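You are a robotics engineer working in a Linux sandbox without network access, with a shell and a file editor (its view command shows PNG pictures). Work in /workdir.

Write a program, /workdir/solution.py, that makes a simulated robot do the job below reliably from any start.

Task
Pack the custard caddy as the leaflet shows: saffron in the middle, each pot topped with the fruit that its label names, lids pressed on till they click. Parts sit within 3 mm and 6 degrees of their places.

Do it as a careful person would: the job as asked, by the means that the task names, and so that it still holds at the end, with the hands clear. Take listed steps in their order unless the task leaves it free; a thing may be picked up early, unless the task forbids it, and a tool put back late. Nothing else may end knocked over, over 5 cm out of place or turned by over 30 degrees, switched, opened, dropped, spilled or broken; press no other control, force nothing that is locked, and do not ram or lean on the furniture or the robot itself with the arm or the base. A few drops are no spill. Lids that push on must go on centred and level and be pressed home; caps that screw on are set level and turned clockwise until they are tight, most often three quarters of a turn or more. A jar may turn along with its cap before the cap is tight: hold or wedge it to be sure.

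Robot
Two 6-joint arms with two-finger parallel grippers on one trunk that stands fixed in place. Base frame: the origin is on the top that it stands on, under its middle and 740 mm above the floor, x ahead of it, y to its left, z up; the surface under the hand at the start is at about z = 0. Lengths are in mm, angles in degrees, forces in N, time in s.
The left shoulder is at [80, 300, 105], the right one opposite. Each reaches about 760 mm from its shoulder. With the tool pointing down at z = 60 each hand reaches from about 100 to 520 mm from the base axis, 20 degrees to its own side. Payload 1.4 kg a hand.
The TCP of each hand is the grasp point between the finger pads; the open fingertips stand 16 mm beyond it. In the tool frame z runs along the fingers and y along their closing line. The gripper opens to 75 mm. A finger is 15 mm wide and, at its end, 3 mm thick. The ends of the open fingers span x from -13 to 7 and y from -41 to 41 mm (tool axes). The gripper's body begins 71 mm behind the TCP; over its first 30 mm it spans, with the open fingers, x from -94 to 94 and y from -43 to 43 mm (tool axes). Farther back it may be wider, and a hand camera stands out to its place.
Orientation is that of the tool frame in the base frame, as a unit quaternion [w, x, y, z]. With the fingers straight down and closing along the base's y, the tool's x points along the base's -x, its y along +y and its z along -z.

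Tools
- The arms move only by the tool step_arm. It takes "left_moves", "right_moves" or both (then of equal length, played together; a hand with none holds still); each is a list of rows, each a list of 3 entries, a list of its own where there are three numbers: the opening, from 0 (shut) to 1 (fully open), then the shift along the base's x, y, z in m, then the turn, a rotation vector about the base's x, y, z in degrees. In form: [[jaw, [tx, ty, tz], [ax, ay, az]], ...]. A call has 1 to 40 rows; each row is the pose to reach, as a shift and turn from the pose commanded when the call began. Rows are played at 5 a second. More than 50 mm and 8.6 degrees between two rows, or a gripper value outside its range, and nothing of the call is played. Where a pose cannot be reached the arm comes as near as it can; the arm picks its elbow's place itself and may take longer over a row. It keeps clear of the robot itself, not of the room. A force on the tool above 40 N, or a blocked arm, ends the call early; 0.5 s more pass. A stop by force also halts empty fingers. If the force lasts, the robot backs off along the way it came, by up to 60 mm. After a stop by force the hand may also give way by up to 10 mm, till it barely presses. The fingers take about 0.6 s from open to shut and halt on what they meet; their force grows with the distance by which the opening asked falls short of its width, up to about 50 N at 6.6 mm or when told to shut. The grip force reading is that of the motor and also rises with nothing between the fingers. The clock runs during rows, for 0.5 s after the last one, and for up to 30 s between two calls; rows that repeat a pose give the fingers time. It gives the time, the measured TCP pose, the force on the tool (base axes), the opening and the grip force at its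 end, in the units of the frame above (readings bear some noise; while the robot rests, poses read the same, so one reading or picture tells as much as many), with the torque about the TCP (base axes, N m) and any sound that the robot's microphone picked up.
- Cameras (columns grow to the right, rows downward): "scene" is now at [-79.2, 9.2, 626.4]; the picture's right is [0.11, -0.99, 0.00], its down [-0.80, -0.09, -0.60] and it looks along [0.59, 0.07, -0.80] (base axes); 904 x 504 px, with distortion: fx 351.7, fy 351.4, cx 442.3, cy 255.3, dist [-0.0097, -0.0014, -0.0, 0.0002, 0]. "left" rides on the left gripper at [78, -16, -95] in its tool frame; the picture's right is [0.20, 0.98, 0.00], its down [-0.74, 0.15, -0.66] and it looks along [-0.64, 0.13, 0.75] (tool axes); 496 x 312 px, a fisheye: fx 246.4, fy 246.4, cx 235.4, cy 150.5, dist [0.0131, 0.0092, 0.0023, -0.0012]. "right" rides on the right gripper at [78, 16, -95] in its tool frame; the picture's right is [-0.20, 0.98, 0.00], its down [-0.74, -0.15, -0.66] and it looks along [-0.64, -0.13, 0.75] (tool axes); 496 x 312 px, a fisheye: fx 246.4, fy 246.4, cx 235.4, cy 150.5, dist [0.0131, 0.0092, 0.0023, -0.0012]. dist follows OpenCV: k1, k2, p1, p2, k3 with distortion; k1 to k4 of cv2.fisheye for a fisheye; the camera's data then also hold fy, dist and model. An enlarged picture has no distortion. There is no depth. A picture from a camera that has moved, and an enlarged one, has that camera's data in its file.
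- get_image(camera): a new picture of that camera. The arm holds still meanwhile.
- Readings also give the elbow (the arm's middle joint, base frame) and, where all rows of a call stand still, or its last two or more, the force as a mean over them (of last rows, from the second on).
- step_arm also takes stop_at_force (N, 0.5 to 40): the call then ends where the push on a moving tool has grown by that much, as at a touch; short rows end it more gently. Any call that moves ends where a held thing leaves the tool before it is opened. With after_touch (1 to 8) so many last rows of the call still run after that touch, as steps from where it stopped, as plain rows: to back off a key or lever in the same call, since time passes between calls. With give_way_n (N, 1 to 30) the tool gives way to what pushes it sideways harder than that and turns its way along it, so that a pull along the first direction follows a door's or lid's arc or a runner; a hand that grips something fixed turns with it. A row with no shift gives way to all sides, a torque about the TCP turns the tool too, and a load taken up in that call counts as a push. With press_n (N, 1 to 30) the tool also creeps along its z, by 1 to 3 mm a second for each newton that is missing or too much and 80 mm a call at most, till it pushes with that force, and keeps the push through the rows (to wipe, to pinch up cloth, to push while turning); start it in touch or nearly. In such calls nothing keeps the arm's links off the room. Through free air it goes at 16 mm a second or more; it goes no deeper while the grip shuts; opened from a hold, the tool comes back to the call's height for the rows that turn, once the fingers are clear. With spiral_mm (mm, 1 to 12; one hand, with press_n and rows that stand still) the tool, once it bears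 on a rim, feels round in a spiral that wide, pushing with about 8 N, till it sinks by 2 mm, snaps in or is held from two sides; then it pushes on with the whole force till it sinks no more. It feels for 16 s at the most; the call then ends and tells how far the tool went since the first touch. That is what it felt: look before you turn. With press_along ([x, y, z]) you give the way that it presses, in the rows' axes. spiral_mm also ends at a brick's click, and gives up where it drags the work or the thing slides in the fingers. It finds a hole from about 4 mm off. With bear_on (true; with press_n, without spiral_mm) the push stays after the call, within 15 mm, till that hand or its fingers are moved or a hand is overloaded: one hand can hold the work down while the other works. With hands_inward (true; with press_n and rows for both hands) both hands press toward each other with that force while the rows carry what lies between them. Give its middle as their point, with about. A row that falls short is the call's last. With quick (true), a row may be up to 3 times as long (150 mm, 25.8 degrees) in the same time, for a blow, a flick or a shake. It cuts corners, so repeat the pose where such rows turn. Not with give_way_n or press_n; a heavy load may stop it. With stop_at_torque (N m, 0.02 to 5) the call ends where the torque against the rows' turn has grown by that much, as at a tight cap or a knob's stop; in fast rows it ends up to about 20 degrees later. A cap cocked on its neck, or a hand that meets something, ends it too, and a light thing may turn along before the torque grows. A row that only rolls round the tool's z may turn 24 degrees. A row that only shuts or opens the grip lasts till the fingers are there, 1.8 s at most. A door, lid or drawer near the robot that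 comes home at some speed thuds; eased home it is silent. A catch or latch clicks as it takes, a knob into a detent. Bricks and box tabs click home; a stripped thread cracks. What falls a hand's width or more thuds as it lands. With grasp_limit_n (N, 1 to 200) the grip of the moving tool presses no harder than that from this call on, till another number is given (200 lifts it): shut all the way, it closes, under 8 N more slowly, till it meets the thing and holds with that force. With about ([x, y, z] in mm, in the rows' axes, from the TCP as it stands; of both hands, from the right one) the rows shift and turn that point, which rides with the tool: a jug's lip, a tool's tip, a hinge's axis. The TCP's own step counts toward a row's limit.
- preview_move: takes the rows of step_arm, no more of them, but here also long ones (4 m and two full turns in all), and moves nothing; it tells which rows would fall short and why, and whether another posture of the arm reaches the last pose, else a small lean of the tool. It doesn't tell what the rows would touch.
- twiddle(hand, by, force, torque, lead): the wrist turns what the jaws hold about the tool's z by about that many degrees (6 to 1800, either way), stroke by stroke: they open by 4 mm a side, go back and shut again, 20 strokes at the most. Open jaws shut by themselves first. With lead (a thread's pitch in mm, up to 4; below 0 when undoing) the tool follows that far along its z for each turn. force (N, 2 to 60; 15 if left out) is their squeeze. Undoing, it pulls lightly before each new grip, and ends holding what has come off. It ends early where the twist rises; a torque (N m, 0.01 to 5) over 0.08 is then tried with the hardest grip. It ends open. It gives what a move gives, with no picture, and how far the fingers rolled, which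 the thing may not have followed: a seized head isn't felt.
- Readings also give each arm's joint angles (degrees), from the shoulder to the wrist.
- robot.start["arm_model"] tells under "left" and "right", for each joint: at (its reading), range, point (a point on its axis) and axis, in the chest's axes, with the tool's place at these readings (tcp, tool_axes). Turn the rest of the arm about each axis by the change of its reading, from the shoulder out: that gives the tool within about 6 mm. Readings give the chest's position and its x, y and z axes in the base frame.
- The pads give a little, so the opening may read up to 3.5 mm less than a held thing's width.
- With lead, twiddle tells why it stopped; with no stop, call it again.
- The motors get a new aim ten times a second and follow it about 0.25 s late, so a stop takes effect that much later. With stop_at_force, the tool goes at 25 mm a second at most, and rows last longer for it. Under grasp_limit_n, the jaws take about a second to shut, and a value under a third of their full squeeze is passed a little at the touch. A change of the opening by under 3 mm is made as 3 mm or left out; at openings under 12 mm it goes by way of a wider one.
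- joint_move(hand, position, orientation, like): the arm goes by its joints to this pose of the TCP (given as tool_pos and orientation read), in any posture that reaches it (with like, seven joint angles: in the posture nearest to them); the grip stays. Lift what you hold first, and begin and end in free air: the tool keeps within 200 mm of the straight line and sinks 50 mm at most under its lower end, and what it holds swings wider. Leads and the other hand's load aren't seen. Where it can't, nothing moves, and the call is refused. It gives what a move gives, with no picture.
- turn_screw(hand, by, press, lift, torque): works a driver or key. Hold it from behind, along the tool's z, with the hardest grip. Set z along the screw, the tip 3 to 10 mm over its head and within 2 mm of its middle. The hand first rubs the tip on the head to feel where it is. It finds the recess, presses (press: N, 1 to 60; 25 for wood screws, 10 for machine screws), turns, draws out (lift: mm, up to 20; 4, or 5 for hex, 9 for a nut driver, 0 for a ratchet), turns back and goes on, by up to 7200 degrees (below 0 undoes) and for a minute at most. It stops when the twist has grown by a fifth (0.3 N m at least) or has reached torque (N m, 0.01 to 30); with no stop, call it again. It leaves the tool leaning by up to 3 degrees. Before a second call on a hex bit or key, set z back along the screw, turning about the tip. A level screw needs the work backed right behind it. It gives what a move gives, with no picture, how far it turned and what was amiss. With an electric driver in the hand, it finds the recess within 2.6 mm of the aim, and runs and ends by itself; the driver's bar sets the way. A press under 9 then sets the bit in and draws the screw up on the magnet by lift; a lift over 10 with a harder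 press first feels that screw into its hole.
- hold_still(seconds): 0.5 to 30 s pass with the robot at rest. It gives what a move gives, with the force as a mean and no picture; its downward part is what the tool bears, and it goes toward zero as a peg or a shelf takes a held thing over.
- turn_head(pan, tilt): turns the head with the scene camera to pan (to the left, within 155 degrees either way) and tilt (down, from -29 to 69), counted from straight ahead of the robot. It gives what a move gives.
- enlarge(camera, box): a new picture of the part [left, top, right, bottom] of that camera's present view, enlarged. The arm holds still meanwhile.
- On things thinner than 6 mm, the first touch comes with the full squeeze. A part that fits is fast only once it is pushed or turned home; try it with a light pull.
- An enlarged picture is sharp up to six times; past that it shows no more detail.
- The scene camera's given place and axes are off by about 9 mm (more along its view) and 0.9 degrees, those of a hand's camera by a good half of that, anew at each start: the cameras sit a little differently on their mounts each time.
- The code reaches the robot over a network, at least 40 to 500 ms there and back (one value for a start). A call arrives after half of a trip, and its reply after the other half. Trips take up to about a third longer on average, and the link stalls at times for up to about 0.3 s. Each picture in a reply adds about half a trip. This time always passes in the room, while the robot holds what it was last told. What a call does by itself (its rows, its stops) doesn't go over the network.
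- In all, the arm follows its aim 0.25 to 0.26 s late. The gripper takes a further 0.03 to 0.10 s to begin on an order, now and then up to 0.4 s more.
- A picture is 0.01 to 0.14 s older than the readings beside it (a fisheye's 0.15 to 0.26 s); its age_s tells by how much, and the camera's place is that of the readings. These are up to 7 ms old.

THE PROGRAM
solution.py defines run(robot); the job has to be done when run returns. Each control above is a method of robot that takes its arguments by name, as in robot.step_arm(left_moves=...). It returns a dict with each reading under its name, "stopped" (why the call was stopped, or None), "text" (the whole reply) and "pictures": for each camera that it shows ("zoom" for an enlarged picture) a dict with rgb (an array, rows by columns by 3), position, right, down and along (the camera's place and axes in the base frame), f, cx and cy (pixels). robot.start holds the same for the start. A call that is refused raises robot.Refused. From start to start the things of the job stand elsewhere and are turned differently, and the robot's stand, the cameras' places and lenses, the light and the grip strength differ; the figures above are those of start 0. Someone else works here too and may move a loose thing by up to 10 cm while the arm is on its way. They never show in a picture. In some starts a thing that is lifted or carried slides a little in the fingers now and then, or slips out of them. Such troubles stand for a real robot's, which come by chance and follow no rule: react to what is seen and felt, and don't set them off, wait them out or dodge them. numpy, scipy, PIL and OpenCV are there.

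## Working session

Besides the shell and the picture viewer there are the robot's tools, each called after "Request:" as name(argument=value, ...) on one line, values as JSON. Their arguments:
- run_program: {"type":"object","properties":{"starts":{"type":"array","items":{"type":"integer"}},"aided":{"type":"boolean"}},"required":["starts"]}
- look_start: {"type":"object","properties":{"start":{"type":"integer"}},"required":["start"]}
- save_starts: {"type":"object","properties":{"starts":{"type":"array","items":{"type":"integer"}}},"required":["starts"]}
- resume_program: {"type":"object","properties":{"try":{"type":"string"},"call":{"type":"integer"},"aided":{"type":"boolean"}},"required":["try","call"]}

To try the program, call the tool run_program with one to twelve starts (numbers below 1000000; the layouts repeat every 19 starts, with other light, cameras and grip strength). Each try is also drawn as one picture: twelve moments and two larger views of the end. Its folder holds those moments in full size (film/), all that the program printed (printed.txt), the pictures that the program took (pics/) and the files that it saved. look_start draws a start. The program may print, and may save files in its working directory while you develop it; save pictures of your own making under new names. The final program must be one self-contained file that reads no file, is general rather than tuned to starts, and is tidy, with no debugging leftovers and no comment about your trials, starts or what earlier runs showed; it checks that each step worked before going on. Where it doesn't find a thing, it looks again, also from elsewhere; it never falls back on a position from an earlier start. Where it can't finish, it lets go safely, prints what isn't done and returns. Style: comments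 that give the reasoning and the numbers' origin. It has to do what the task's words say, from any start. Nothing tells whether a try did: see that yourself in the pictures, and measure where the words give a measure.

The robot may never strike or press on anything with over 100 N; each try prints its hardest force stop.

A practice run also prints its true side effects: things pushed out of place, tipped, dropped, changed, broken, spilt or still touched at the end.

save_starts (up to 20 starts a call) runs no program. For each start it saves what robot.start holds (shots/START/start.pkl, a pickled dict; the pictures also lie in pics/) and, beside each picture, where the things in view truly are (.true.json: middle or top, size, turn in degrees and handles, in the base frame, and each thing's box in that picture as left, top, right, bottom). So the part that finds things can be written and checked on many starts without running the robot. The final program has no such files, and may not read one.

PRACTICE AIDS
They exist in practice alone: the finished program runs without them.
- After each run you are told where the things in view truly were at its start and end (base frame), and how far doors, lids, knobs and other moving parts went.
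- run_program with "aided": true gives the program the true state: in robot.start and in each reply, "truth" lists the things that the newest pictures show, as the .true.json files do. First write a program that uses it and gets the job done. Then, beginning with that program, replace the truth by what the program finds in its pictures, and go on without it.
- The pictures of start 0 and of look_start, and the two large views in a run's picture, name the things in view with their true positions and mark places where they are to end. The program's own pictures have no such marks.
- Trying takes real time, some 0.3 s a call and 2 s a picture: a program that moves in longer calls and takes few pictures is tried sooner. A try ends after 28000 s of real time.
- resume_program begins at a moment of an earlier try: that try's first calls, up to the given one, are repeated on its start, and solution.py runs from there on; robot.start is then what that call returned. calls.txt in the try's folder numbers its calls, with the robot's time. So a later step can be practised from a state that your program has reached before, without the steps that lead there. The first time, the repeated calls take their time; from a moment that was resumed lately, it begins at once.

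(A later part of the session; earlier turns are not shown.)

```bash
cd /workdir && cat src/00_head.py src/10_geometry.py src/20_kinematics.py src/30_edges.py
```

```text
"""Pack the custard caddy."""
import cv2
import numpy as np
from scipy.ndimage import gaussian_filter1d
from scipy.optimize import least_squares
from scipy.spatial import ConvexHull
from scipy.spatial.transform import Rotation


# ---------------------------------------------------------------------------
# Geometry. Lengths are in mm and angles in radians; a pose is a 4 x 4 matrix.
# Most helpers also take stacks of poses.
# ---------------------------------------------------------------------------

DEG = np.pi / 180
X, Y, UP = np.eye(3)


class Trouble(Exception):
    """A step didn't work; the message says which."""


def norm(v):
    return np.linalg.norm(v, axis=-1)


def unit(v):
    return v / (norm(v)[..., None] + 1e-12)


def rot(turn):
    turn = np.asarray(turn, float)
    return Rotation.from_rotvec(turn.reshape(-1, 3)).as_matrix().reshape(turn.shape + (3,))


def rot_about(axis, angle):
    return rot(np.asarray(angle, float)[..., None] * axis)


def turn_of(R):
    return Rotation.from_matrix(R.reshape(-1, 3, 3)).as_rotvec().reshape(R.shape[:-1])


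def pose(R=np.eye(3), p=(0, 0, 0)):
    R, p = np.asarray(R, float), np.asarray(p, float)
    T = np.zeros(np.broadcast_shapes(R.shape[:-2], p.shape[:-1]) + (4, 4))
    T[..., :3, :3], T[..., :3, 3], T[..., 3, 3] = R, p, 1
    return T


def inv(T):
    R = np.swapaxes(T[..., :3, :3], -1, -2)
    return pose(R, -(R @ T[..., :3, 3:])[..., 0])


def place_of(T, points):
    """Points (n x 3, or one) of frame T in the frame that T is given in."""
    points = np.asarray(points, float)
    if points.ndim == 1:
        return T[..., :3, :3] @ points + T[..., :3, 3]
    return points @ np.swapaxes(T[..., :3, :3], -1, -2) + T[..., None, :3, 3]


def shifted(T, shift):
    return pose(T[..., :3, :3], T[..., :3, 3] + shift)


def moved(T, step):
    """T shifted by step[:3] and turned about its own origin by step[3:], in outer axes."""
    return pose(rot(step[..., 3:]) @ T[..., :3, :3], T[..., :3, 3] + step[..., :3])


def step_between(A, B):
    """The step that moves A onto B."""
    turn = turn_of(B[..., :3, :3] @ np.swapaxes(A[..., :3, :3], -1, -2))
    return np.concatenate([B[..., :3, 3] - A[..., :3, 3], turn], -1)


def standing(x, y, z, yaw=0.0):
    return pose(rot_about(UP, yaw), np.stack(np.broadcast_arrays(x, y, z), -1))


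def tilt_of(T):
    return np.arccos(np.clip(T[..., 2, 2], -1, 1))


def yaw_of(T):
    return np.arctan2(T[..., 1, 0], T[..., 0, 0])


def least_turn(a, b):
    """The smallest rotation that takes direction a to direction b."""
    axis = np.cross(a, b)
    if norm(axis) < 1e-9 and a @ b < 0:
        return rot(np.pi * unit(np.cross(a, X if abs(a[0]) < 0.9 else Y)))
    return rot(unit(axis) * np.arctan2(norm(axis), a @ b))


def tool_axes(heading, lean):
    """Fingers down and closing level, their tips swung by `lean` toward `heading`."""
    return rot_about(UP, heading) @ rot_about(Y, -np.asarray(lean)) @ np.diag([-1.0, 1.0, -1.0])


def grid(*axes):
    """All combinations of the given values, one flat array for each axis."""
    return [a.ravel() for a in np.meshgrid(*axes, indexing="ij")]


# ---------------------------------------------------------------------------
# Kinematics. The numbers are robot.start["arm_model"] turned to the posture
# with the upper arm upright and the forearm and tool level, counted from the
# foot of the first axis. The dummy third joint is left out.
# ---------------------------------------------------------------------------

FOOT = {"left": np.array([60.0, 300, 0]), "right": np.array([60.0, -300, 0])}
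JOINT_AT = np.array([[0, 0, 64], [20, 0, 105], [20, 0, 369], [265, 0, 429],
                     [339.1, 0, 429], [339.1, 0, 429]])
JOINT_AXIS = np.array([UP, Y, Y, Y, UP, X])
TOOL_AT_ZERO = pose([[0, 0, 1], [0, 1, 0], [-1, 0, 0]], [505.4, 0, 385])
WRIST_IN_TOOL = place_of(inv(TOOL_AT_ZERO), JOINT_AT[5])
UPPER_ARM, FOREARM, WRIST_LINK = 264.0, np.hypot(245, 60), 74.1
ELBOW_STRAIGHT = -np.arctan2(245, 60)
# The joints' ranges, less a few degrees for corrections; the elbow stays 14 degrees from straight.
JOINT_LOW = np.array([-140, -80, -62, -84, -80, -112]) * DEG
JOINT_HIGH = np.array([140, 110, 78, 84, 80, 112]) * DEG
# Rough link weights (N) and centres; they only shape the sag, whose size is calibrated.
LINK_WEIGHT = [0, 14.4, 9.6, 4.6, 3.9, 5.9]
LINK_CENTRE = np.array([[0, 0, 80], [20, 0, 237], [142, 0, 399], [302, 0, 429],
                        [339, 0, 429], [405, 0, 429]])


def link_poses(q):
    """How each of the six links has moved from the zero posture."""
    T, links = np.eye(4), []
    for k in range(6):
        R = rot_about(JOINT_AXIS[k], q[..., k])
        T = T @ pose(R, JOINT_AT[k] - R @ JOINT_AT[k])
        links.append(T)
    return links


def forward(q):
    return link_poses(q)[5] @ TOOL_AT_ZERO


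def inverse(T):
    """Joint angles (elbow up) for tool poses. Too far away gives a straight elbow."""
    wrist = place_of(T, WRIST_IN_TOOL)
    yaw = np.arctan2(wrist[..., 1], wrist[..., 0])
    R = rot_about(UP, -yaw) @ T[..., :3, :3] @ TOOL_AT_ZERO[:3, :3].T
    pitch = np.arctan2(-R[..., 2, 0], R[..., 0, 0])
    pitch = np.where(pitch < -np.pi / 2, pitch + 2 * np.pi, pitch)
    out = norm(wrist[..., :2]) - WRIST_LINK * np.cos(pitch) - JOINT_AT[1, 0]
    up = wrist[..., 2] + WRIST_LINK * np.sin(pitch) - JOINT_AT[1, 2]
    bend = np.arccos(np.clip((out ** 2 + up ** 2 - UPPER_ARM ** 2 - FOREARM ** 2)
                             / (2 * UPPER_ARM * FOREARM), -1, 1))
    shoulder = np.arctan2(out, up) - np.arctan2(FOREARM * np.sin(bend),
                                                UPPER_ARM + FOREARM * np.cos(bend))
    elbow = bend + ELBOW_STRAIGHT
    return np.stack([yaw, shoulder, elbow, pitch - shoulder - elbow,
                     np.arcsin(np.clip(R[..., 1, 0], -1, 1)),
                     np.arctan2(-R[..., 1, 2], R[..., 1, 1])], -1)


def gravity_torques(q):
    """The torque (N m) of the arm's own weight about each joint."""
    links = link_poses(q)
    moment, weight, torques = 0.0, 0.0, []
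    for k in range(5, -1, -1):
        moment = moment + LINK_WEIGHT[k] * place_of(links[k], LINK_CENTRE[k])
        weight += LINK_WEIGHT[k]
        lever = moment - weight * place_of(links[k], JOINT_AT[k])
        torques.append(np.sum(np.cross(lever, -UP) * (links[k][..., :3, :3] @ JOINT_AXIS[k]), -1))
    return np.stack(torques[::-1], -1) / 1000


class ArmModel:
    """Turns the motors' readings into the true tool pose, and back.

    The errors are a misplaced camera (6 numbers), the joints' zeros (6), their sag under
    load (6) and a misplaced foot (6). Before any picture each is taken to lie within SPREAD
    of USUAL: the sizes that the robot's description gives, and a sag of some tenths of a
    degree per N m in the small wrist motors.
    """

    USUAL = np.r_[np.zeros(12), np.array([0, 0.03, 0.05, 0.3, 0.3, 0]) * DEG, np.zeros(6)]
    SPREAD = np.r_[[6.0] * 3, [0.5 * DEG] * 3, np.array([1.5, 0.7, 0.8, 2.5, 1.5, 1.8]) * DEG,
                   np.array([0.01, 0.03, 0.06, 0.15, 0.15, 0.01]) * DEG,
                   [12.0, 12.0, 4.0], np.array([0.6, 0.8, 1.2]) * DEG]

    def __init__(self, side, given_mount, errors=USUAL):
        self.side, self.given_mount, self.errors = side, given_mount, errors
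        self.mount = moved(given_mount, errors[:6])
        self.given_foot = pose(p=FOOT[side])
        self.foot = moved(self.given_foot, errors[18:])

    def bend(self, q):
        return self.errors[6:12] + self.errors[12:18] * gravity_torques(q)

    def joints_read(self, reading):
        return inverse(inv(self.given_foot) @ reading)

    def reading_at(self, q):
        return self.given_foot @ forward(q)

    def tool_at(self, q):
        return self.foot @ forward(q + self.bend(q))

    def joints_for(self, tool):
        """The readings of the joints that put the tool truly at this pose."""
        q = inverse(inv(self.foot) @ tool)
        return q - self.bend(q - self.errors[6:12])

    def slack(self, tool):
        """How far the joints stay from their limits there; negative if out of reach."""
        q = self.joints_for(tool)
        room = np.minimum(q - JOINT_LOW, JOINT_HIGH - q).min(-1)
        bent = inverse(inv(self.foot) @ tool)[..., 2] > ELBOW_STRAIGHT + 10 * DEG
        return np.where(bent, room, -1.0)

    def calibrated(self, sightings, fingers):
        """The model that best explains (joint readings, true camera pose) pairs.

        `fingers` is the Fit of the tool in the camera's picture, if there is one. A pose is
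        trusted to 0.5 mm and 0.15 degrees: the rounding of the readings and the joints' play.
        """
        q = np.array([s[0] for s in sightings])
        seen = np.array([s[1] for s in sightings])
        noise = np.r_[[0.5] * 3, [0.15 * DEG] * 3]

        def trial(z):
            return ArmModel(self.side, self.given_mount, self.USUAL + z * self.SPREAD)

        def misfit(z):
            model = trial(z)
            parts = [z, (step_between(seen, model.tool_at(q) @ model.mount) / noise).ravel()]
            if fingers is not None:
                parts.append(fingers.weight @ step_between(fingers.pose, inv(model.mount)))
            return np.concatenate(parts)

        start = (self.errors - self.USUAL) / self.SPREAD
        return trial(least_squares(misfit, start, loss="soft_l1", f_scale=2.0).x)


# ---------------------------------------------------------------------------
# Fitting shapes to pictures. A shape lists samples of the edges that it shows
# to an eye, one a row: the point, the direction along the edge, a direction
# across it, and the change of colour expected on crossing that way. A colour
# is three logarithms: of the brightness, of red over green and of green over
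# blue. Differences of these don't depend on the light or the colour cast.
# ---------------------------------------------------------------------------

POINT, ALONG, ACROSS, CHANGE = slice(0, 3), slice(3, 6), slice(6, 9), slice(9, 12)


def brighter(size):
    return [size, 0, 0]


def any_change(size):
    """An edge of about this contrast, which may go either way."""
    return [size, np.nan, np.nan]


def edge_rows(points, along, across, change):
    return np.hstack([np.broadcast_to(np.asarray(a, float), points.shape)
                      for a in (points, along, across, change)])


def line(a, b, across, count, change):
    a, b = np.asarray(a, float), np.asarray(b, float)
    share = (np.arange(count)[:, None] + 1) / (count + 1)
    return edge_rows(a + share * (b - a), unit(b - a), across, change)


def rectangle(x0, x1, y0, y1, z, spacing, change):
    nx, ny = max(2, round((x1 - x0) / spacing)), max(2, round((y1 - y0) / spacing))
    return np.vstack([line((x0, y0, z), (x1, y0, z), -Y, nx, change),
                      line((x0, y1, z), (x1, y1, z), Y, nx, change),
                      line((x0, y0, z), (x0, y1, z), -X, ny, change),
                      line((x1, y0, z), (x1, y1, z), X, ny, change)])


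def arc(radius, z, change, eye=X, span=(0, 180), count=48, centre=(0, 0)):
    """The part of a level circle that lies `span` degrees either way from the eye's side."""
    angle = (np.arange(count) + 0.5) * 360 / count - 180
    angle = angle[(abs(angle) >= span[0]) & (abs(angle) <= span[1])] * DEG
    angle = angle + np.arctan2(eye[1], eye[0])
    out = np.stack([np.cos(angle), np.sin(angle), 0 * angle], 1)
    return edge_rows(radius * out + [centre[0], centre[1], z], np.cross(UP, out), out, change)


class Convex:
    """The hull of some points, its faces coloured by `paint(centres, normals)`.

    Colours count against the white of the table and the boards. The edges that show
    are the outline, and the creases between faces of unlike colour.
    """

    def __init__(self, cloud, paint, count):
        hull = ConvexHull(cloud)
        self.cloud, self.count, self.planes = cloud[hull.vertices], count, hull.equations
        a, b, c = cloud[hull.simplices.T]
        self.centres, self.areas = (a + b + c) / 3, norm(np.cross(b - a, c - a)) / 2
        self.colours = np.broadcast_to(paint(self.centres, self.planes[:, :3]), self.centres.shape)
        face, corner = np.nonzero(hull.neighbors > np.arange(len(self.planes))[:, None])
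        self.faces = np.stack([face, hull.neighbors[face, corner]], 1)
        self.starts = cloud[hull.simplices[face, (corner + 1) % 3]]
        self.spans = cloud[hull.simplices[face, (corner + 2) % 3]] - self.starts
        self.crease = norm(np.diff(self.colours[self.faces], axis=1)[:, 0]) > 0.15

    def edges(self, eye):
        facing = (self.planes @ np.r_[eye, 1] > 0)[self.faces]
        shown = np.flatnonzero((facing[:, 0] != facing[:, 1]) | (facing[:, 0] & self.crease))
        ends = np.cumsum(norm(np.cross(self.spans[shown], unit(self.starts[shown] - eye))))
        at = (np.arange(self.count) + 0.5) * ends[-1] / self.count
        pick = np.searchsorted(ends, at)
        k = shown[pick]
        share = (ends[pick] - at) / np.diff(ends, prepend=0)[pick]
        points = self.starts[k] + share[:, None] * self.spans[k]
        near, far = np.where(facing[k, :1], self.faces[k], self.faces[k, ::-1]).T
        across = unit(np.cross(self.spans[k], points - eye))
        across *= np.sign(np.sum(across * (points - self.centres[near]), 1))[:, None]
        change = facing[k].all(1)[:, None] * self.colours[far] - self.colours[near]
        return edge_rows(points, unit(np.cross(across, points - eye)), across, change)


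class View:
    """An enlarged picture (these have no distortion) and the pose of its camera.

    It is `plain` while the things of interest are seen against the white table.
    """

    def __init__(self, picture, camera):
        self.rgb = np.asarray(picture["rgb"])
        self.f, self.centre = picture["f"], np.array([picture["cx"], picture["cy"]])
        self.size = np.array(self.rgb.shape[1::-1])
        self.camera, self.plain = camera, True
        self.hidden = np.zeros(self.rgb.shape[:2], np.uint8)
        self._colours = {}

    @property
    def eye(self):
        return self.camera[:3, 3]

    def colours(self, blur):
        """The smoothed picture's colours; 8 is added to quieten the grain in the dark."""
        if blur not in self._colours:
            rgb = cv2.GaussianBlur(self.rgb.astype(np.float32), (0, 0), blur) + 8
            log = np.log(rgb)
            self._colours[blur] = np.dstack([np.log(cv2.cvtColor(rgb, cv2.COLOR_RGB2GRAY)), log[..., :2] - log[..., 1:]])
        return self._colours[blur]

    def depth(self, points):
        return (points - self.eye) @ self.camera[:3, 2]

    def project(self, points):
        local = (points - self.eye) @ self.camera[:3, :3]
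        return self.centre + self.f * local[..., :2] / np.maximum(local[..., 2:], 1.0)

    def ray(self, pixel):
        flat = (np.asarray(pixel, float) - self.centre) / self.f
        return unit(flat @ self.camera[:3, :2].T + self.camera[:3, 2])

    def point_at_height(self, pixel, z):
        ray = self.ray(pixel)
        return self.eye + ray * (z - self.eye[2]) / np.minimum(ray[..., 2:], -1e-3)

    def shows(self, pixels):
        inside = np.all((pixels > 2) & (pixels < self.size - 3), -1)
        at = np.clip(np.rint(pixels), 0, self.size - 1).astype(int)
        return inside & (self.hidden[at[..., 1], at[..., 0]] == 0)

    def paint(self, mask, points, margin=0.0):
        """Fills the silhouette of convex points, widened by `margin` mm, in a mask."""
        points = points[self.depth(points) > 15]
        if len(points) >= 3:
            hull = cv2.convexHull(np.clip(self.project(points), -9000, 9000).astype(np.int32))
            cv2.fillConvexPoly(mask, hull, 1)
            width = round(2 * margin * self.f / self.depth(points).mean())
            if width > 1:
                cv2.polylines(mask, [hull], True, 1, min(width, 200))
        return mask

    def hide(self, points, margin=0.0):
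        self.paint(self.hidden, points, margin)


class Crossings:
    """For one shape in one view: how much of an edge there is along each sample's normal."""

    def __init__(self, shape, T, view, basis, reach):
        rows = shape.edges(place_of(inv(T), view.eye))
        self.expected = len(rows)
        rows = rows[view.shows(view.project(place_of(T, rows[:, POINT])))]
        self.view, self.points = view, rows[:, POINT]
        points = place_of(T, self.points)
        self.pixels = view.project(points)
        along = unit(view.project(points + 0.05 * rows[:, ALONG] @ T[:3, :3].T) - self.pixels)
        across = view.project(points + 0.05 * rows[:, ACROSS] @ T[:3, :3].T) - self.pixels
        self.normal = along @ np.array([[0.0, 1], [-1, 0]])
        self.normal *= np.sign(np.sum(self.normal * across, 1))[:, None]
        self.slopes = self.slopes_at(T, basis)
        # Sample no finer than the shape's own detail, so that big soft edges look sharp.
        self.pixels_per_mm = view.f / max(view.depth(T[:3, 3]), 40.0)
        self.pitch = float(np.clip(np.round(2 * shape.detail * self.pixels_per_mm) / 2, 1, 4))
        wanted = reach * self.pixels_per_mm if reach else 2.5 * norm(self.slopes).max(initial=0)
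        self.half = int(np.clip(wanted / self.pitch, 3, 90))
        self.strength = self.measure(along, rows[:, CHANGE]) if len(rows) else np.zeros((0, 2 * self.half + 1))

    def offsets_at(self, T):
        moved_to = self.view.project(place_of(T, self.points))
        return np.sum((moved_to - self.pixels) * self.normal, -1)

    def slopes_at(self, T, basis):
        return ((self.offsets_at(moved(T, 1e-3 * basis.T)) - self.offsets_at(T)) / 1e-3).T

    def measure(self, along, change):
        steps = np.arange(-self.half - 3, self.half + 4)[:, None] * self.pitch
        colours = 0.0
        for side in (-1.5, 0.0, 1.5):
            at = self.pixels[:, None] + steps * self.normal[:, None] + side * self.pitch * along[:, None]
            colours = colours + cv2.remap(self.view.colours(0.7 * self.pitch), at.astype(np.float32), None,
                                          cv2.INTER_LINEAR, borderMode=cv2.BORDER_REPLICATE) / 3
        # Brightness is sharp: half of a change falls within one sample either side. The cameras
        # smear hue, so that is compared three samples either side.
        light, hue = colours[:, 4:-2, 0] - colours[:, 2:-4, 0], colours[:, 6:, 1:] - colours[:, :-6, 1:]
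        wanted_light, wanted_hue = change[:, :1], np.nan_to_num(change[:, 1:])
        by_light = light / (0.5 * wanted_light + 1e-6)
        by_light = np.where(np.isnan(change[:, 1:2]), abs(by_light), np.maximum(by_light, 0))
        # Where the hue changes it decides, for a shadow can reverse the brightness; that only sharpens.
        like = np.einsum("nsc,nc->ns", hue, unit(wanted_hue))
        unlike = np.sqrt(np.maximum(norm(hue) ** 2 - like ** 2, 0))
        by_hue = np.clip((like - 0.5 * unlike) / (0.6 * norm(wanted_hue)[:, None] + 1e-6), 0, 1.5)
        if not self.view.plain:
            by_hue = np.minimum(norm(hue) / 0.25 + abs(light) / 0.15, 1.5)
        by_hue *= 0.8 + 0.5 * np.sqrt(abs(light) / (0.5 * abs(wanted_light) + 0.1))
        return np.where(norm(wanted_hue)[:, None] > 0.2, by_hue, by_light)

    def nearest(self, width):
        """The best edge within about `width` samples of each sample: its offset and strength."""
        s, k = self.strength, np.arange(len(self.strength))
        peak = (s[:, 1:-1] >= s[:, :-2]) & (s[:, 1:-1] > s[:, 2:])
        near = np.exp(-0.5 * (np.arange(1 - self.half, self.half) / width) ** 2)
        j = np.argmax(np.tanh(s[:, 1:-1]) * peak * near, 1) + 1
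        left, top, right = s[k, j - 1], s[k, j], s[k, j + 1]
        fine = np.clip(0.5 * (left - right) / np.minimum(left - 2 * top + right, -1e-9), -0.5, 0.5)
        return j - self.half + fine, top * peak[k, j - 1]


class Fit:
    """A fitted pose, the share of the edges in view that were found, and the share in view.

    `weight` times a step from the pose gives that step in standard deviations.
    """

    def __init__(self, T, score=0.0, shown=0.0, weight=np.zeros((6, 6))):
        self.pose, self.score, self.shown, self.weight = T, score, shown, weight

    def is_real(self, view):
        """A true fit finds a third of a part's edges by their hues, or half by any change; a false one far fewer."""
        return self.score > (0.25 if view.plain else 0.38)


def freedom(shift, turn=0.0, axes=np.eye(3), lever=(0, 0, 0)):
    """Columns: the steps of one standard deviation that a fit may make.

    Shifts (mm) and turns (degrees) count along `axes`; the turns are about the point that
    lies at `lever` from the shape's origin.
    """
    shifts = (axes * np.broadcast_to(shift, 3)).T
    turns = (axes * np.broadcast_to(turn, 3) * DEG).T
    steps = np.vstack([np.hstack([shifts, 0 * shifts]),
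                       np.hstack([np.cross(lever, turns), turns])])
    return steps[norm(steps) > 0].T


def search(shape, T, view, basis, rng):
    """Random search, coarse to fine, for the step that lays most samples on edges."""
    c = Crossings(shape, T, view, basis, None)
    count, samples = basis.shape[1], np.arange(len(c.strength))
    mean, spread = np.zeros(count), np.eye(count)
    for share in (0.12, 0.08, 0.05, 0.03, 0.02):
        trials = mean + rng.standard_normal((700, count)) @ spread.T
        trials[0] = mean
        blur = max(0.8, share * c.half / 2.5)
        strength = gaussian_filter1d(np.tanh(c.strength ** 2), blur, axis=1) * max(1.0, blur)
        strength[:, [0, -1]] = 0
        at = np.clip(np.rint(trials @ c.slopes.T / c.pitch).astype(int) + c.half, 0, 2 * c.half)
        found = strength[samples, at].sum(1) / (len(samples) + 1)
        best = trials[np.argsort(0.004 * np.sum(trials ** 2, 1) - found)[:24]]
        mean = best[:5].mean(0)
        spread = np.linalg.cholesky((best - mean).T @ (best - mean) / 20 + 1e-4 * np.eye(count))
    return moved(T, basis @ mean)


def refine(shape, T, view, basis, prior):
    """Gauss-Newton on the nearest edges, in ever narrower windows, held gently to `prior`."""
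    unbasis = np.linalg.pinv(basis)
    for width in (4.0, 2.5, 1.5, 1.0, 1.0):
        c = Crossings(shape, T, view, basis, 3 * width * shape.detail)
        offset, strength = c.nearest(width)
        slopes, trust = c.slopes / c.pitch, np.tanh(strength ** 2)
        drift, z = unbasis @ step_between(prior, T), np.zeros(basis.shape[1])
        for _ in range(4):
            # Neighbouring samples err alike, so each is given an error of a whole sample.
            weights = trust / (1 + ((offset - slopes @ z) / (0.5 * width)) ** 2)
            z = np.linalg.solve(slopes.T @ (weights[:, None] * slopes) + np.eye(len(z)),
                                slopes.T @ (weights * offset) - drift)
        T = moved(T, basis @ z)
    hits = trust * np.exp(-0.5 * (offset - slopes @ z) ** 2)
    values, vectors = np.linalg.eigh(slopes.T @ (weights[:, None] * slopes))
    return Fit(T, hits.sum() / max(len(hits), 12), len(hits) / c.expected,
               (vectors * np.sqrt(np.maximum(values, 0))).T @ unbasis)


def fit(shape, guesses, view, leeway, tries=1):
    """The best Fit of a shape in a view, from one or more guesses at its pose.

    `leeway` is a freedom, or a function that gives the freedom for a guess. A shape that is
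    larger than its model looks nearer; `shape.doubt` is that share, which is taken out again.
    """
    rng, best = np.random.default_rng(0), None
    for guess in np.reshape(guesses, (-1, 4, 4)):
        nearer = np.r_[shape.doubt * (view.eye - guess[:3, 3]), 0, 0, 0]
        basis = np.column_stack([leeway(guess) if callable(leeway) else leeway, nearer])
        for _ in range(tries):
            T = guess
            for share in (1.0, 0.4):
                T = search(shape, T, view, share * basis, rng)
            result = refine(shape, T, view, basis, guess)
            result.pose = moved(result.pose, -nearer * (np.linalg.pinv(basis)[-1] @ step_between(guess, result.pose)))
            if best is None or result.score * result.shown > best.score * best.shown:
                best = result
    return best
```

```bash
cd /workdir && cat src/35_solids.py src/40_shapes.py
```

```text
# ---------------------------------------------------------------------------
# Solids, for keeping clear of things and for knowing what hides what.
# ---------------------------------------------------------------------------

def ring(radius, z, count=24):
    angle = np.arange(count) * 2 * np.pi / count
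    return np.stack([radius * np.cos(angle), radius * np.sin(angle), z + 0 * angle], 1)


def turned(*profile, count=48):
    """Points on a body of revolution, from (radius, z) pairs."""
    return np.vstack([ring(radius, z, count) for radius, z in profile])


def block(low, high, spacing):
    """Points all over the surface of a box."""
    axes = [np.linspace(a, b, 1 + int(np.ceil((b - a) / spacing))) for a, b in zip(low, high)]
    points = np.stack(grid(*axes), 1)
    return points[np.any((points == low) | (points == high), 1)]


class Prism:
    """An upright box, or with `rounded` a cylinder, between two corners, less its `hollows`."""

    def __init__(self, low, high, rounded=False, hollows=()):
        low, high = np.array(low, float), np.array(high, float)
        self.middle, self.half, self.hollows = (low + high) / 2, (high - low) / 2, hollows
        self.radius = self.half[:2].min() if rounded else 0.0
        self.core = self.half[:2] - self.radius
        corners = np.stack(grid([-1, 1], [-1, 1], [-1, 1]), 1) * np.r_[self.core, self.half[2]]
        self.cloud = np.unique((self.middle + corners[:, None] + ring(self.radius, 0, 16)).reshape(-1, 3), axis=0)

    def distance(self, points):
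        """Signed distance from the surface, negative inside."""
        offset = abs(points - self.middle)
        flat = offset[..., :2] - self.core
        side = norm(np.maximum(flat, 0)) + np.minimum(flat.max(-1), 0) - self.radius
        end = offset[..., 2] - self.half[2]
        distance = np.hypot(np.maximum(side, 0), np.maximum(end, 0)) + np.minimum(np.maximum(side, end), 0)
        for hollow in self.hollows:
            distance = np.maximum(distance, -hollow.distance(points))
        return distance


def bore(radius, floor, x=0, y=0):
    return Prism((x - radius, y - radius, floor), (x + radius, y + radius, 500), rounded=True)


# A finger's sections as measured in the hand's pictures: z, back x, front x, thickness.
FINGER = np.array([[16.5, -7, 6, 3], [3, -18, 6.5, 5], [-12, -31, 7, 7.5], [-35, -52, 8, 17], [-60, -70, 11, 28]])
# The gripper's body lies behind the fingers; the wrist's motors follow it up to 270 mm from the TCP.
BODY = np.vstack([block((-94, -45, -180), (12, 45, -71), 28), block((-84, -40, -270), (-4, 40, -215), 45)])
CAMERA_CASE = block((-15, -15, -28), (15, 15, 4), 16)


def finger_points(opening):
    points = []
    for z in (16.5, 13, 9.5, 6, 1, -5, -12, -23, -35, -48, -60):
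        back, front, thickness = (np.interp(-z, -FINGER[:, 0], column) for column in FINGER[:, 1:].T)
        x, y, side = grid(np.linspace(back, front, 2 + int((front - back) / 12)), [0, thickness], [-1, 1])
        points.append(np.stack([x, side * (opening / 2 + y), z + 0 * x], 1))
    return np.vstack(points)


def hand_points(opening, mount):
    return np.vstack([finger_points(opening), BODY, place_of(mount, CAMERA_CASE)])

# ---------------------------------------------------------------------------
# The shapes. Sizes and colour changes were measured in enlarged pictures from
# several sides. `detail` (mm) is the step at which a shape's edges are sampled.
# ---------------------------------------------------------------------------

CADDY_TOP, WELL_FLOOR = 28.7, 11.2
# Heights in a pot: the custard, the shoulder on which the lid comes to sit, and the rim.
CUSTARD_TOP, SHOULDER, RIM = 43.8, 45.3, 53.0
# Each label's well (mm from the middle well) and its ink's colour against the wood.
WELLS = {"apple": (-50, 50), "banana": (50, 50), "strawberry": (-50, -50), "grape": (50, -50)}
INKS = {"apple": (-0.38, -0.35, 0.25), "banana": (0.09, 0.0, 0.55),
        "strawberry": (-0.59, 0.5, -0.1), "grape": (-0.65, 0.2, -0.4)}


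class Caddy:
    """Origin: on the table under the middle well; the labels read along x."""

    name, detail, doubt = "caddy", 0.5, 0.0
    solid = Prism((-100, -105, 0), (100, 100, CADDY_TOP),
                  hollows=[bore(18.55, WELL_FLOOR)] + [bore(28.55, WELL_FLOOR, *xy) for xy in WELLS.values()])

    def __init__(self, filled=()):
        rows = [rectangle(-100, 100, -105, 100, CADDY_TOP, 12, any_change(0.2))]
        if "tin" not in filled:
            rows.append(arc(18.55, 26.8, brighter(0.25), count=20))
        for name, (x, y) in WELLS.items():
            ink, middle = np.array(INKS[name]), 61 * np.sign(x)
            rows.append(rectangle(middle - 30.85, middle + 30.85, y - 50.85, y - 34.15, 29.2, 6, -ink))
            # The yellow ring differs from the wood in hue alone, which the cameras smear.
            if name != "banana":
                rows.append(arc(33.4, 29, brighter(-0.7 * ink[0]), count=28, centre=(x, y)))
                rows.append(arc(31.2, 29, brighter(0.7 * ink[0]), count=28, centre=(x, y)))
            if name not in filled:
                rows.append(arc(28.55, 26.8, brighter(0.25), count=28, centre=(x, y)))
        self.rows = np.vstack(rows)

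    def edges(self, eye):
        return self.rows


class Fingers:
    """The dark outline of the fingers as their own camera sees it; origin: the TCP."""

    detail, doubt = 0.2, 0.0
    # x, y beyond half the opening, z
    INNER = np.array([[-45.3, 1.8, -30], [-6.7, -0.1, 14.6], [5, 0.3, 16.4]])
    OUTER = np.array([[6.2, 2.9, 14], [6.15, 4.9, 3], [6.35, 7.5, -12], [7.1, 16.6, -35]])
    CORNERS = np.array([[-7, 0, 16], [6, 0, 16.5], [6, 3, 16], [-7, 3, 15], [6.4, 7.5, -12],
                        [8, 0, -12], [-30, 0, -12], [-30, 7.5, -12], [-70, 2, -60], [11, 2, -60],
                        [11, 30, -60], [-70, 30, -60]])

    def __init__(self, opening):
        rows, self.solids = [], []
        for side in (-1, 1):
            def placed(points):
                return (points + Y * opening / 2) * [1, side, 1]
            for nodes, counts, across in ((self.INNER, (16, 10), -side), (self.OUTER, (8, 6, 8), side)):
                nodes = placed(nodes)
                rows += [line(a, b, across * Y, n, brighter(0.5))
                         for a, b, n in zip(nodes, nodes[1:], counts)]
            self.solids += [placed(self.CORNERS[:8]), placed(self.CORNERS[4:])]
        self.rows = np.vstack(rows)

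    def edges(self, eye):
        return self.rows


class Board:
    name, solid = "board", Prism((-130, -120, 0), (130, 120, 10))


class Leaflet:
    """Origin: the middle of its foot, z running up the card, which leans back."""

    name, lean, solid = "leaflet", 17 * DEG, Prism((0, -215, 0), (12, 215, 300))


class Post:
    """The robot's own middle column, which carries the head."""

    name, solid = "post", Prism((-120, -50, 0), (40, 50, 700))


class Plate:
    """What an arm is bolted on, with the margin that the robot itself keeps from it."""

    name, solid = "plate", Prism((-70, -125, 0), (75, 125, 56))


class Part:
    """A loose thing. Origin: the middle of its underside when it sits as in the caddy.

    `rests` are the attitudes in which it can lie on a flat top. A part that `spins` looks the
    same at any turn about its z. One that `rolls` is too round to show a tilt; it is taken as it lies.
    """

    def __init__(self, name, hull, rests, spins=False, rolls=False, detail=0.25, doubt=0.008, hollows=()):
        self.name, self.hull, self.spins, self.rolls = name, hull, spins, rolls
        self.detail, self.doubt = detail, doubt
        self.rests = np.concatenate([np.reshape(R, (-1, 3, 3)) for R in rests])
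        self.solid = Prism(hull.cloud.min(0), hull.cloud.max(0), spins or rolls, hollows)

    def edges(self, eye):
        return self.hull.edges(eye)

    def leeway(self, T, shift, turn, axes=np.eye(3)):
        """The freedom for fitting it near this pose, less the turns that don't show.

        A round part's heading shows only faintly, so it is never known as well as another's.
        """
        own = np.diag([0, 0, 2] if self.rolls else [1, 1, not self.spins])
        turns = T[:3, :3] @ own @ T[:3, :3].T @ (axes * turn) * DEG
        directions, sizes, _ = np.linalg.svd(turns)
        return np.hstack([freedom(shift, 0, axes),
                          freedom(0, np.round(sizes / DEG, 3), directions, T[:3, :3] @ self.solid.middle)])

    def lying_leeway(self, T, shift, turn, height=2.0):
        """The same for a part at rest, which is level unless it is taken to lean on something."""
        slant = np.arccos(np.clip(self.rests[:, 2] @ T[2, :3], -1, 1)).min()
        tilt = turn if slant > 5 * DEG else 1.0
        return self.leeway(T, (shift, shift, height), (tilt, tilt, turn))


class Tin(Part):
    """A gold ring runs round the top of its cap."""

    def edges(self, eye):
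        return np.vstack([self.hull.edges(eye), arc(16.3, 38.6, any_change(0.4), count=36),
                          arc(17.2, 38.6, any_change(0.4), count=36)])


class Pot(Part):
    """The clear wall hardly shows: the edges are the custard's, and the rim's two sides."""

    CUSTARD = Convex(turned((26.7, 4.3), (26.7, 42.4)), lambda c, n: (-0.1, 0.1, 0.55), 48)

    def edges(self, eye):
        return np.vstack([self.CUSTARD.edges(eye), arc(26.7, 42.4, brighter(-0.12), eye, (0, 70), 40),
                          arc(24.6, 52.9, brighter(-0.15), eye, (0, 75), 40),
                          arc(25.4, 52.9, any_change(0.25), eye, (95, 180), 40),
                          arc(28.1, 45.3, any_change(0.2), eye, (0, 80), 30)])


class Lid(Part):
    """A clear dome on a frosted skirt.

    From afar the skirt's top shows as a bright ring. From near all its edges show, but the
    hand's shadow may darken any of its faces.
    """

    def edges(self, eye):
        if norm(eye) > 450:
            skirt = [arc(26.6, 8.1, brighter(0.25), count=56), arc(29.55, 8.1, brighter(-0.17), count=40)]
        else:
            faint = any_change(0.15)
            skirt = [arc(26.6, 8.1, faint), arc(29.55, 8.1, faint),
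                     arc(26.6, 0, faint, eye, (115, 180)), arc(29.55, 0, any_change(0.25), eye, (0, 70))]
        return np.vstack([self.hull.edges(eye), *skirt])


class Squeezed:
    """A soft part as it looks when pressed to a share of its width along an axis of its own."""

    def __init__(self, part, axis, share):
        self.part, self.detail, self.doubt = part, part.detail, 0.02
        self.strain = np.eye(3) + (share - 1) * np.outer(axis, axis)

    def edges(self, eye):
        middle = self.part.solid.middle
        rows = self.part.edges(middle + np.linalg.solve(self.strain, eye - middle))
        return edge_rows(middle + (rows[:, POINT] - middle) @ self.strain, rows[:, ALONG] @ self.strain,
                         rows[:, ACROSS], rows[:, CHANGE])


def yaws(count, R=np.eye(3), span=360):
    return rot_about(UP, np.arange(count) * span * DEG / count) @ R


def wedge(radius, angle, half_length, long_radius, skin, flesh):
    """A piece of an ellipsoid with cut ends. It lies on a cut face, its skin toward +y."""
    x, swing = grid(np.linspace(-half_length, half_length, 13), np.linspace(0, angle, 9))
    r = radius * np.sqrt(1 - (x / long_radius) ** 2)
    cloud = np.vstack([np.stack([x, r * np.cos(swing), r * np.sin(swing)], 1), [-half_length * X, half_length * X]])
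    cuts = np.array([X, -X, -UP, [0, -np.sin(angle), np.cos(angle)]])
    return Convex(cloud - Y * radius / 2,
                  lambda c, n: np.where((n @ cuts.T).max(1, keepdims=True) > 0.999, flesh, skin), 80)


def berry():
    """The strawberry's radius is a cubic in the direction; its tip points along +x."""
    x, y, z = BALL.T
    radius = (14.97 + 0.02 * x + 0.07 * y - 0.22 * z + 0.35 * x * y - 0.3 * x * z - 0.27 * y * z
              + x * x * (0.56 + 0.43 * x - 1.49 * y + 0.49 * z) - 2.91 * x * y * z
              + y * y * (0.3 - 2.63 * x + 0.61 * y + 1.48 * z))
    return np.maximum(BALL * radius[:, None] + (0, -0.5, 13.9), (-99, -99, 0))


BALL = turned(*[(np.sin(a), np.cos(a)) for a in np.linspace(0.01, np.pi - 0.01, 15)], count=28)
UPRIGHT, ON_SIDE, UPSIDE_DOWN = rot_about(X, np.array([0, 90, 180]) * DEG)
POT = Pot("pot", Convex(turned((28.1, 0), (28.1, SHOULDER), (25.4, RIM)), lambda c, n: (-0.1, 0.16, 0.7), 40),
          [UPRIGHT, yaws(12, ON_SIDE), UPSIDE_DOWN], spins=True, hollows=[bore(23.6, CUSTARD_TOP)])
LID = Lid("lid", Convex(turned((29.55, 0), (29.44, 25), (26.8, 33), (23.5, 39), (20.6, 42.1)),
                        lambda c, n: any_change(-0.2), 40), [UPRIGHT, yaws(12, ON_SIDE), UPSIDE_DOWN], spins=True)
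TIN = Tin("tin", Convex(turned((17.4, 0), (18.05, 29.6), (18.03, 38.4)), lambda c, n: np.where(
    c[:, 2:] > 29.6, (-1.0, 0.9, 0.14), (-0.45, 0.3, 1.1)), 90),
    [UPRIGHT, yaws(12, ON_SIDE), UPSIDE_DOWN], spins=True)
BANANA = Part("banana", Convex(turned((13.05, 0), (14.55, 1.9), (14.55, 14.4), (13.05, 16.3)), lambda c, n: np.where(
    abs(n[:, 2:]) > 0.99, (0.15, 0.06, 0.32), (-0.1, 0.09, 0.42)), 70),
    [UPRIGHT, yaws(6, ON_SIDE, 180)], spins=True)
GRAPE = Part("grape", Convex(BALL * (12.1, 11, 11.1) + 11.2 * UP, lambda c, n: (-1.1, 0.5, -0.12), 50),
             [yaws(4, span=180)], rolls=True, doubt=0.012)
STRAWBERRY = Part("strawberry", Convex(berry(), lambda c, n: (-1.3, 0.95, 0.0), 70), [yaws(12)],
                  rolls=True, detail=0.4, doubt=0.015)
APPLE = Part("apple", wedge(24.2, 64 * DEG, 18, 25.15, (-0.7, 0.7, 0.36), (-0.1, 0.06, 0.3)), [yaws(12)])
LEMON = Part("lemon", wedge(24, 58 * DEG, 25, 31, (-0.3, 0.1, 1.2), (-0.35, 0.0, 0.5)), [yaws(12)])
```

```bash
cd /workdir && cat src/50_robot.py src/60_room.py
```

```text
# ---------------------------------------------------------------------------
# The robot's controls, in terms of true poses.
# ---------------------------------------------------------------------------

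FULL_OPENING = 75.0
# Row lengths, a row lasting 0.2 s: well under the limits of 50 mm and 8.6 degrees.
FREE_PACE, CARRY_PACE, SLOW_PACE = (36.0, 7 * DEG), (20.0, 4 * DEG), (7.0, 2 * DEG)
# How far each joint trails its command when crept to and fro, less a fifth against overshoot.
FRICTION = np.array([0.12, 0.4, 0.4, 0.28, 0.2, 0.12]) * DEG
# How stiffly the motors hold their joints (N m a radian), from the give under a known push.
STIFFNESS = np.array([80, 80, 80, 15, 15, 15])
# Lids click at about this force (N).
CLICK_FORCE = 21
# Joint angles that draw an arm up and out of the scene camera's view of the table.
REST = {"left": np.array([20, -25, -10, 80, 0, 0]) * DEG,
        "right": np.array([-20, -25, -10, 80, 0, 0]) * DEG}


def camera_pose(picture):
    axes = np.stack([picture["right"], picture["down"], picture["along"]], 1)
    return pose(Rotation.from_matrix(axes).as_matrix(), picture["position"])


def tool_reading(reply, side):
    w, x, y, z = reply[side + "_orientation"]
    return pose(Rotation.from_quat([x, y, z, w]).as_matrix(), reply[side + "_tool_pos"])


class Lens:
    """Takes enlarged pictures of given points with one of the cameras."""

    def __init__(self, robot, name):
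        given = robot.start["pictures"][name]
        self.robot, self.name, self.fisheye = robot, name, given.get("model") == "fisheye"
        self.f, self.centre = given["f"], np.array([given["cx"], given["cy"]])
        self.size = np.array(np.shape(given["rgb"])[1::-1])

    def pixels(self, camera, points):
        """Where points lie in the plain picture; its slight distortion doesn't matter here."""
        local = place_of(inv(camera), points)
        if self.fisheye:
            angle = np.arctan2(norm(local[..., :2]), local[..., 2])
            return self.centre + self.f * angle[..., None] * unit(local[..., :2])
        return self.centre + self.f * local[..., :2] / np.maximum(local[..., 2:], 1.0)

    def sees(self, camera, points):
        pixels = self.pixels(camera, points)
        return np.all((pixels > 0) & (pixels < self.size), -1)

    def enlarge(self, low, high):
        low = np.clip(low, 0, self.size - 40)
        box = [float(v) for v in (*low, *np.clip(high, low + 40, self.size))]
        return self.robot.enlarge(camera=self.name, box=box)["pictures"]["zoom"]

    def picture(self, camera, points):
        pixels = self.pixels(camera, points)
        return self.enlarge(pixels.min(0), pixels.max(0))


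def straight(A, B):
    """Poses from A to B, close enough together to stand for the line."""
    step = step_between(A, B)
    count = 2 + int(max(norm(step[:3]) / 8, norm(step[3:]) / (2 * DEG)))
    return moved(A, np.linspace(0, 1, count)[:, None] * step)


class Arm:
    """One arm, its gripper and its camera.

    Every move is given as a change from the last reading. The command's lead over the reading
    is thereby carried along, and nothing has to be known about it after a stop.
    """

    def __init__(self, robot, side):
        self.robot, self.side, self.lens = robot, side, Lens(robot, side)
        mount = inv(tool_reading(robot.start, side)) @ camera_pose(robot.start["pictures"][side])
        self.model = ArmModel(side, mount)
        self.jaw, self.lead = FULL_OPENING, 0 * FRICTION
        self.calibrated, self.load, self.clicked = False, None, False
        self.note(robot.start)

    def note(self, reply):
        self.reply = reply
        self.q = self.model.joints_read(tool_reading(reply, self.side))
        self.opening = reply[self.side + "_gripper_width"]
        self.clicked |= any(word in str(reply.get("heard")) for word in ("snap", "click"))

    @property
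    def tool(self):
        return self.model.tool_at(self.q)

    @property
    def camera(self):
        return self.tool @ self.model.mount

    def send(self, steps, **options):
        """Plays rows; true if they ran to their end."""
        rows = [[float(self.jaw / FULL_OPENING), (s[:3] / 1000).tolist(), (s[3:] / DEG).tolist()]
                for s in steps]
        self.note(self.robot.step_arm(**{self.side + "_moves": rows}, **options))
        return not self.reply["stopped"]

    def play(self, rows, **options):
        """Goes through rows of joint readings, each joint led by its friction's width."""
        leads = [self.lead]
        for change in np.diff(np.vstack([self.q, rows]), axis=0):
            leads.append(np.clip(leads[-1] + 3 * change, -FRICTION, FRICTION))
        aims = self.model.reading_at(np.vstack([self.q, rows]) + leads)
        # Twenty rows turn the tool by less than half a turn, which a rotation vector can hold.
        # The last one is repeated, so that the arm is at rest for readings and pictures.
        for k in range(0, len(rows), 20):
            part = aims[k + 1:k + 21]
            if not self.send(step_between(aims[k], np.concatenate([part, part[-1:]])), **options):
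                self.lead = 0 * FRICTION
                return False
        self.lead = np.clip(leads[-1] + rows[-1] - self.q, -FRICTION, FRICTION)
        return True

    def follow(self, joints, pace, **options):
        """Goes along a path of joint readings, starting and ending softly."""
        joints = np.vstack([self.q, joints])
        poses = self.model.reading_at(joints)
        steps = step_between(poses[:-1], poses[1:])
        length = np.cumsum(np.maximum(norm(steps[:, :3]) / pace[0], norm(steps[:, 3:]) / pace[1]))
        count = int(np.ceil(length[-1])) + 1
        speeds = np.r_[0.5, np.ones(max(count - 2, 0)), 0.5]
        at = np.cumsum(speeds) / speeds.sum() * length[-1]
        return self.play(np.stack([np.interp(at, np.r_[0, length], q) for q in joints.T], 1), **options)

    def glide(self, tool, pace=SLOW_PACE, **options):
        """Moves the tool along a straight line."""
        return self.follow(self.model.joints_for(straight(self.tool, tool)[1:]), pace, **options)

    def miss(self, tool):
        """How far the tool is from a pose; height counts by half, a degree as a millimetre."""
        step = step_between(self.tool, tool)
        return max(norm(step[:3] * (1, 1, 0.5)), norm(step[3:]) / DEG)

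    def settle(self, tool, within):
        """Corrects in free air until the reading agrees; each move errs anew by about 1 mm."""
        for _ in range(9):
            if self.miss(tool) < within or not self.glide(tool):
                break

    def press(self, forces):
        """Bears straight down with each force in turn, until a click has been heard.

        The wrist is softer than the shoulder, so a command straight into the work would push
        askew. Instead each joint is led by just the angle that its share of the load takes up.
        """
        start, force = self.q, 0.0
        give = -step_between(forward(start), forward(start + 1e-4 * np.eye(6)))[:, 2] / 1e-4 / 1000 / STIFFNESS

        def ramp(first, last, rows):
            aims = self.model.reading_at(start + np.r_[np.linspace(first, last, rows), last, last][:, None] * give)
            return self.send(step_between(aims[0], aims[1:]))

        for more in forces:
            # After a stop the robot has let up by itself.
            if not ramp(force, more, 2 + int(more - force) // 3):
                return
            force = more
            if self.clicked and force >= CLICK_FORCE:
                break
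        ramp(force, 0, 8)

    def rise(self, height):
        """Goes straight up, or as nearly so as the joints allow."""
        joints = self.model.joints_for(straight(self.tool, shifted(self.tool, height * UP))[1:])
        low, high = np.minimum(JOINT_LOW - 2 * DEG, self.q), np.maximum(JOINT_HIGH + 2 * DEG, self.q)
        return self.follow(np.clip(joints, low, high), SLOW_PACE)

    def set_jaw(self, opening, **options):
        self.jaw = float(np.clip(opening, 0, FULL_OPENING))
        self.send(np.zeros((3, 6)), **options)

    def look(self, points):
        """A View of these points with the fingers marked as hidden."""
        picture = self.lens.picture(self.camera, points)
        # The camera's place is given more finely than the tool's own reading.
        self.q = self.model.joints_read(camera_pose(picture) @ inv(self.model.given_mount))
        view = View(picture, self.camera)
        for solid in Fingers(self.opening).solids:
            view.hide(place_of(self.tool, solid), 1.0)
        return view


# ---------------------------------------------------------------------------
# What is known to stand on the table, and ways through it.
# ---------------------------------------------------------------------------

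TRAVEL_MARGIN = 16.0


class Thing:
    def __init__(self, shape, T):
        self.shape, self.pose = shape, T

    @property
    def middle(self):
        return place_of(self.pose, self.shape.solid.middle)

    @property
    def cloud(self):
        return place_of(self.pose, self.shape.solid.cloud)


ROBOT_PARTS = [Thing(Post, pose())] + [Thing(Plate, pose(p=foot)) for foot in FOOT.values()]


def clearance(tools, points, things):
    """For each tool pose, the least distance of its points from the table and the things."""
    world = place_of(tools, points)
    least = world[..., 2].min(-1)
    for thing in things:
        # Only points within 40 mm of a thing's bounds are worth measuring; more is ample anyway.
        cloud = thing.cloud
        near = np.all((world > cloud.min(0) - 40) & (world < cloud.max(0) + 40), -1)
        distance = np.full(near.shape, 40.0)
        distance[near] = thing.shape.solid.distance(place_of(inv(thing.pose), world[near]))
        least = np.minimum(least, distance.min(-1))
    return least


def own_room(model, tools, points):
    """How far the hand's points stay from its upper arm, whose axis the robot keeps 50 mm from."""
    link = model.foot @ link_poses(model.joints_for(tools))[1]
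    local = place_of(inv(link) @ tools, points) - JOINT_AT[1]
    local[..., 2] -= np.clip(local[..., 2], 0, UPPER_ARM)
    return norm(local).min(-1) - 50


def way_between(model, start, goal, points, things):
    """The lowest path of joint readings that keeps a margin, and the margin that it keeps."""
    ends = model.tool_at(np.array([start, goal]))
    wanted = min(TRAVEL_MARGIN, clearance(ends, points, things).min() - 1)
    best = None
    for rise in (None, 0, 15, 30, 50, 75, 110, 150):
        stations = [start, goal]
        if rise is not None:
            heights = ends[:, 2, 3]
            raised = shifted(ends, UP * (heights.max() + rise - heights)[:, None])
            stations[1:1] = np.clip(model.joints_for(raised), JOINT_LOW, JOINT_HIGH)
        path = np.vstack([np.linspace(a, b, 2 + int(abs(b - a).max() / (2 * DEG)))[1:]
                          for a, b in zip(stations, stations[1:])])
        margin = clearance(model.tool_at(path), points, things).min()
        if best is None or margin > best[1]:
            best = path, margin
        if margin >= wanted:
            break
    return best


def outlooks(model, point, distances):
    """Tool poses within reach from which the hand's camera faces a point."""
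    azimuth = np.arctan2(*(point - model.foot[:3, 3])[1::-1])
    heading, lean, roll, distance = grid(np.arange(-90, 91, 22.5) * DEG + azimuth, np.arange(-30, 41, 14) * DEG,
                                         np.array([-24, 0, 24]) * DEG, distances)
    tools = pose(tool_axes(heading, lean) @ rot_about(X, roll))
    cameras = tools @ model.mount
    tools[:, :3, 3] = point - distance[:, None] * cameras[:, :3, 2] - cameras[:, :3, 3]
    tools = tools[model.slack(tools) > 2 * DEG]
    return tools[own_room(model, tools, hand_points(FULL_OPENING, model.mount)) > 10]
```

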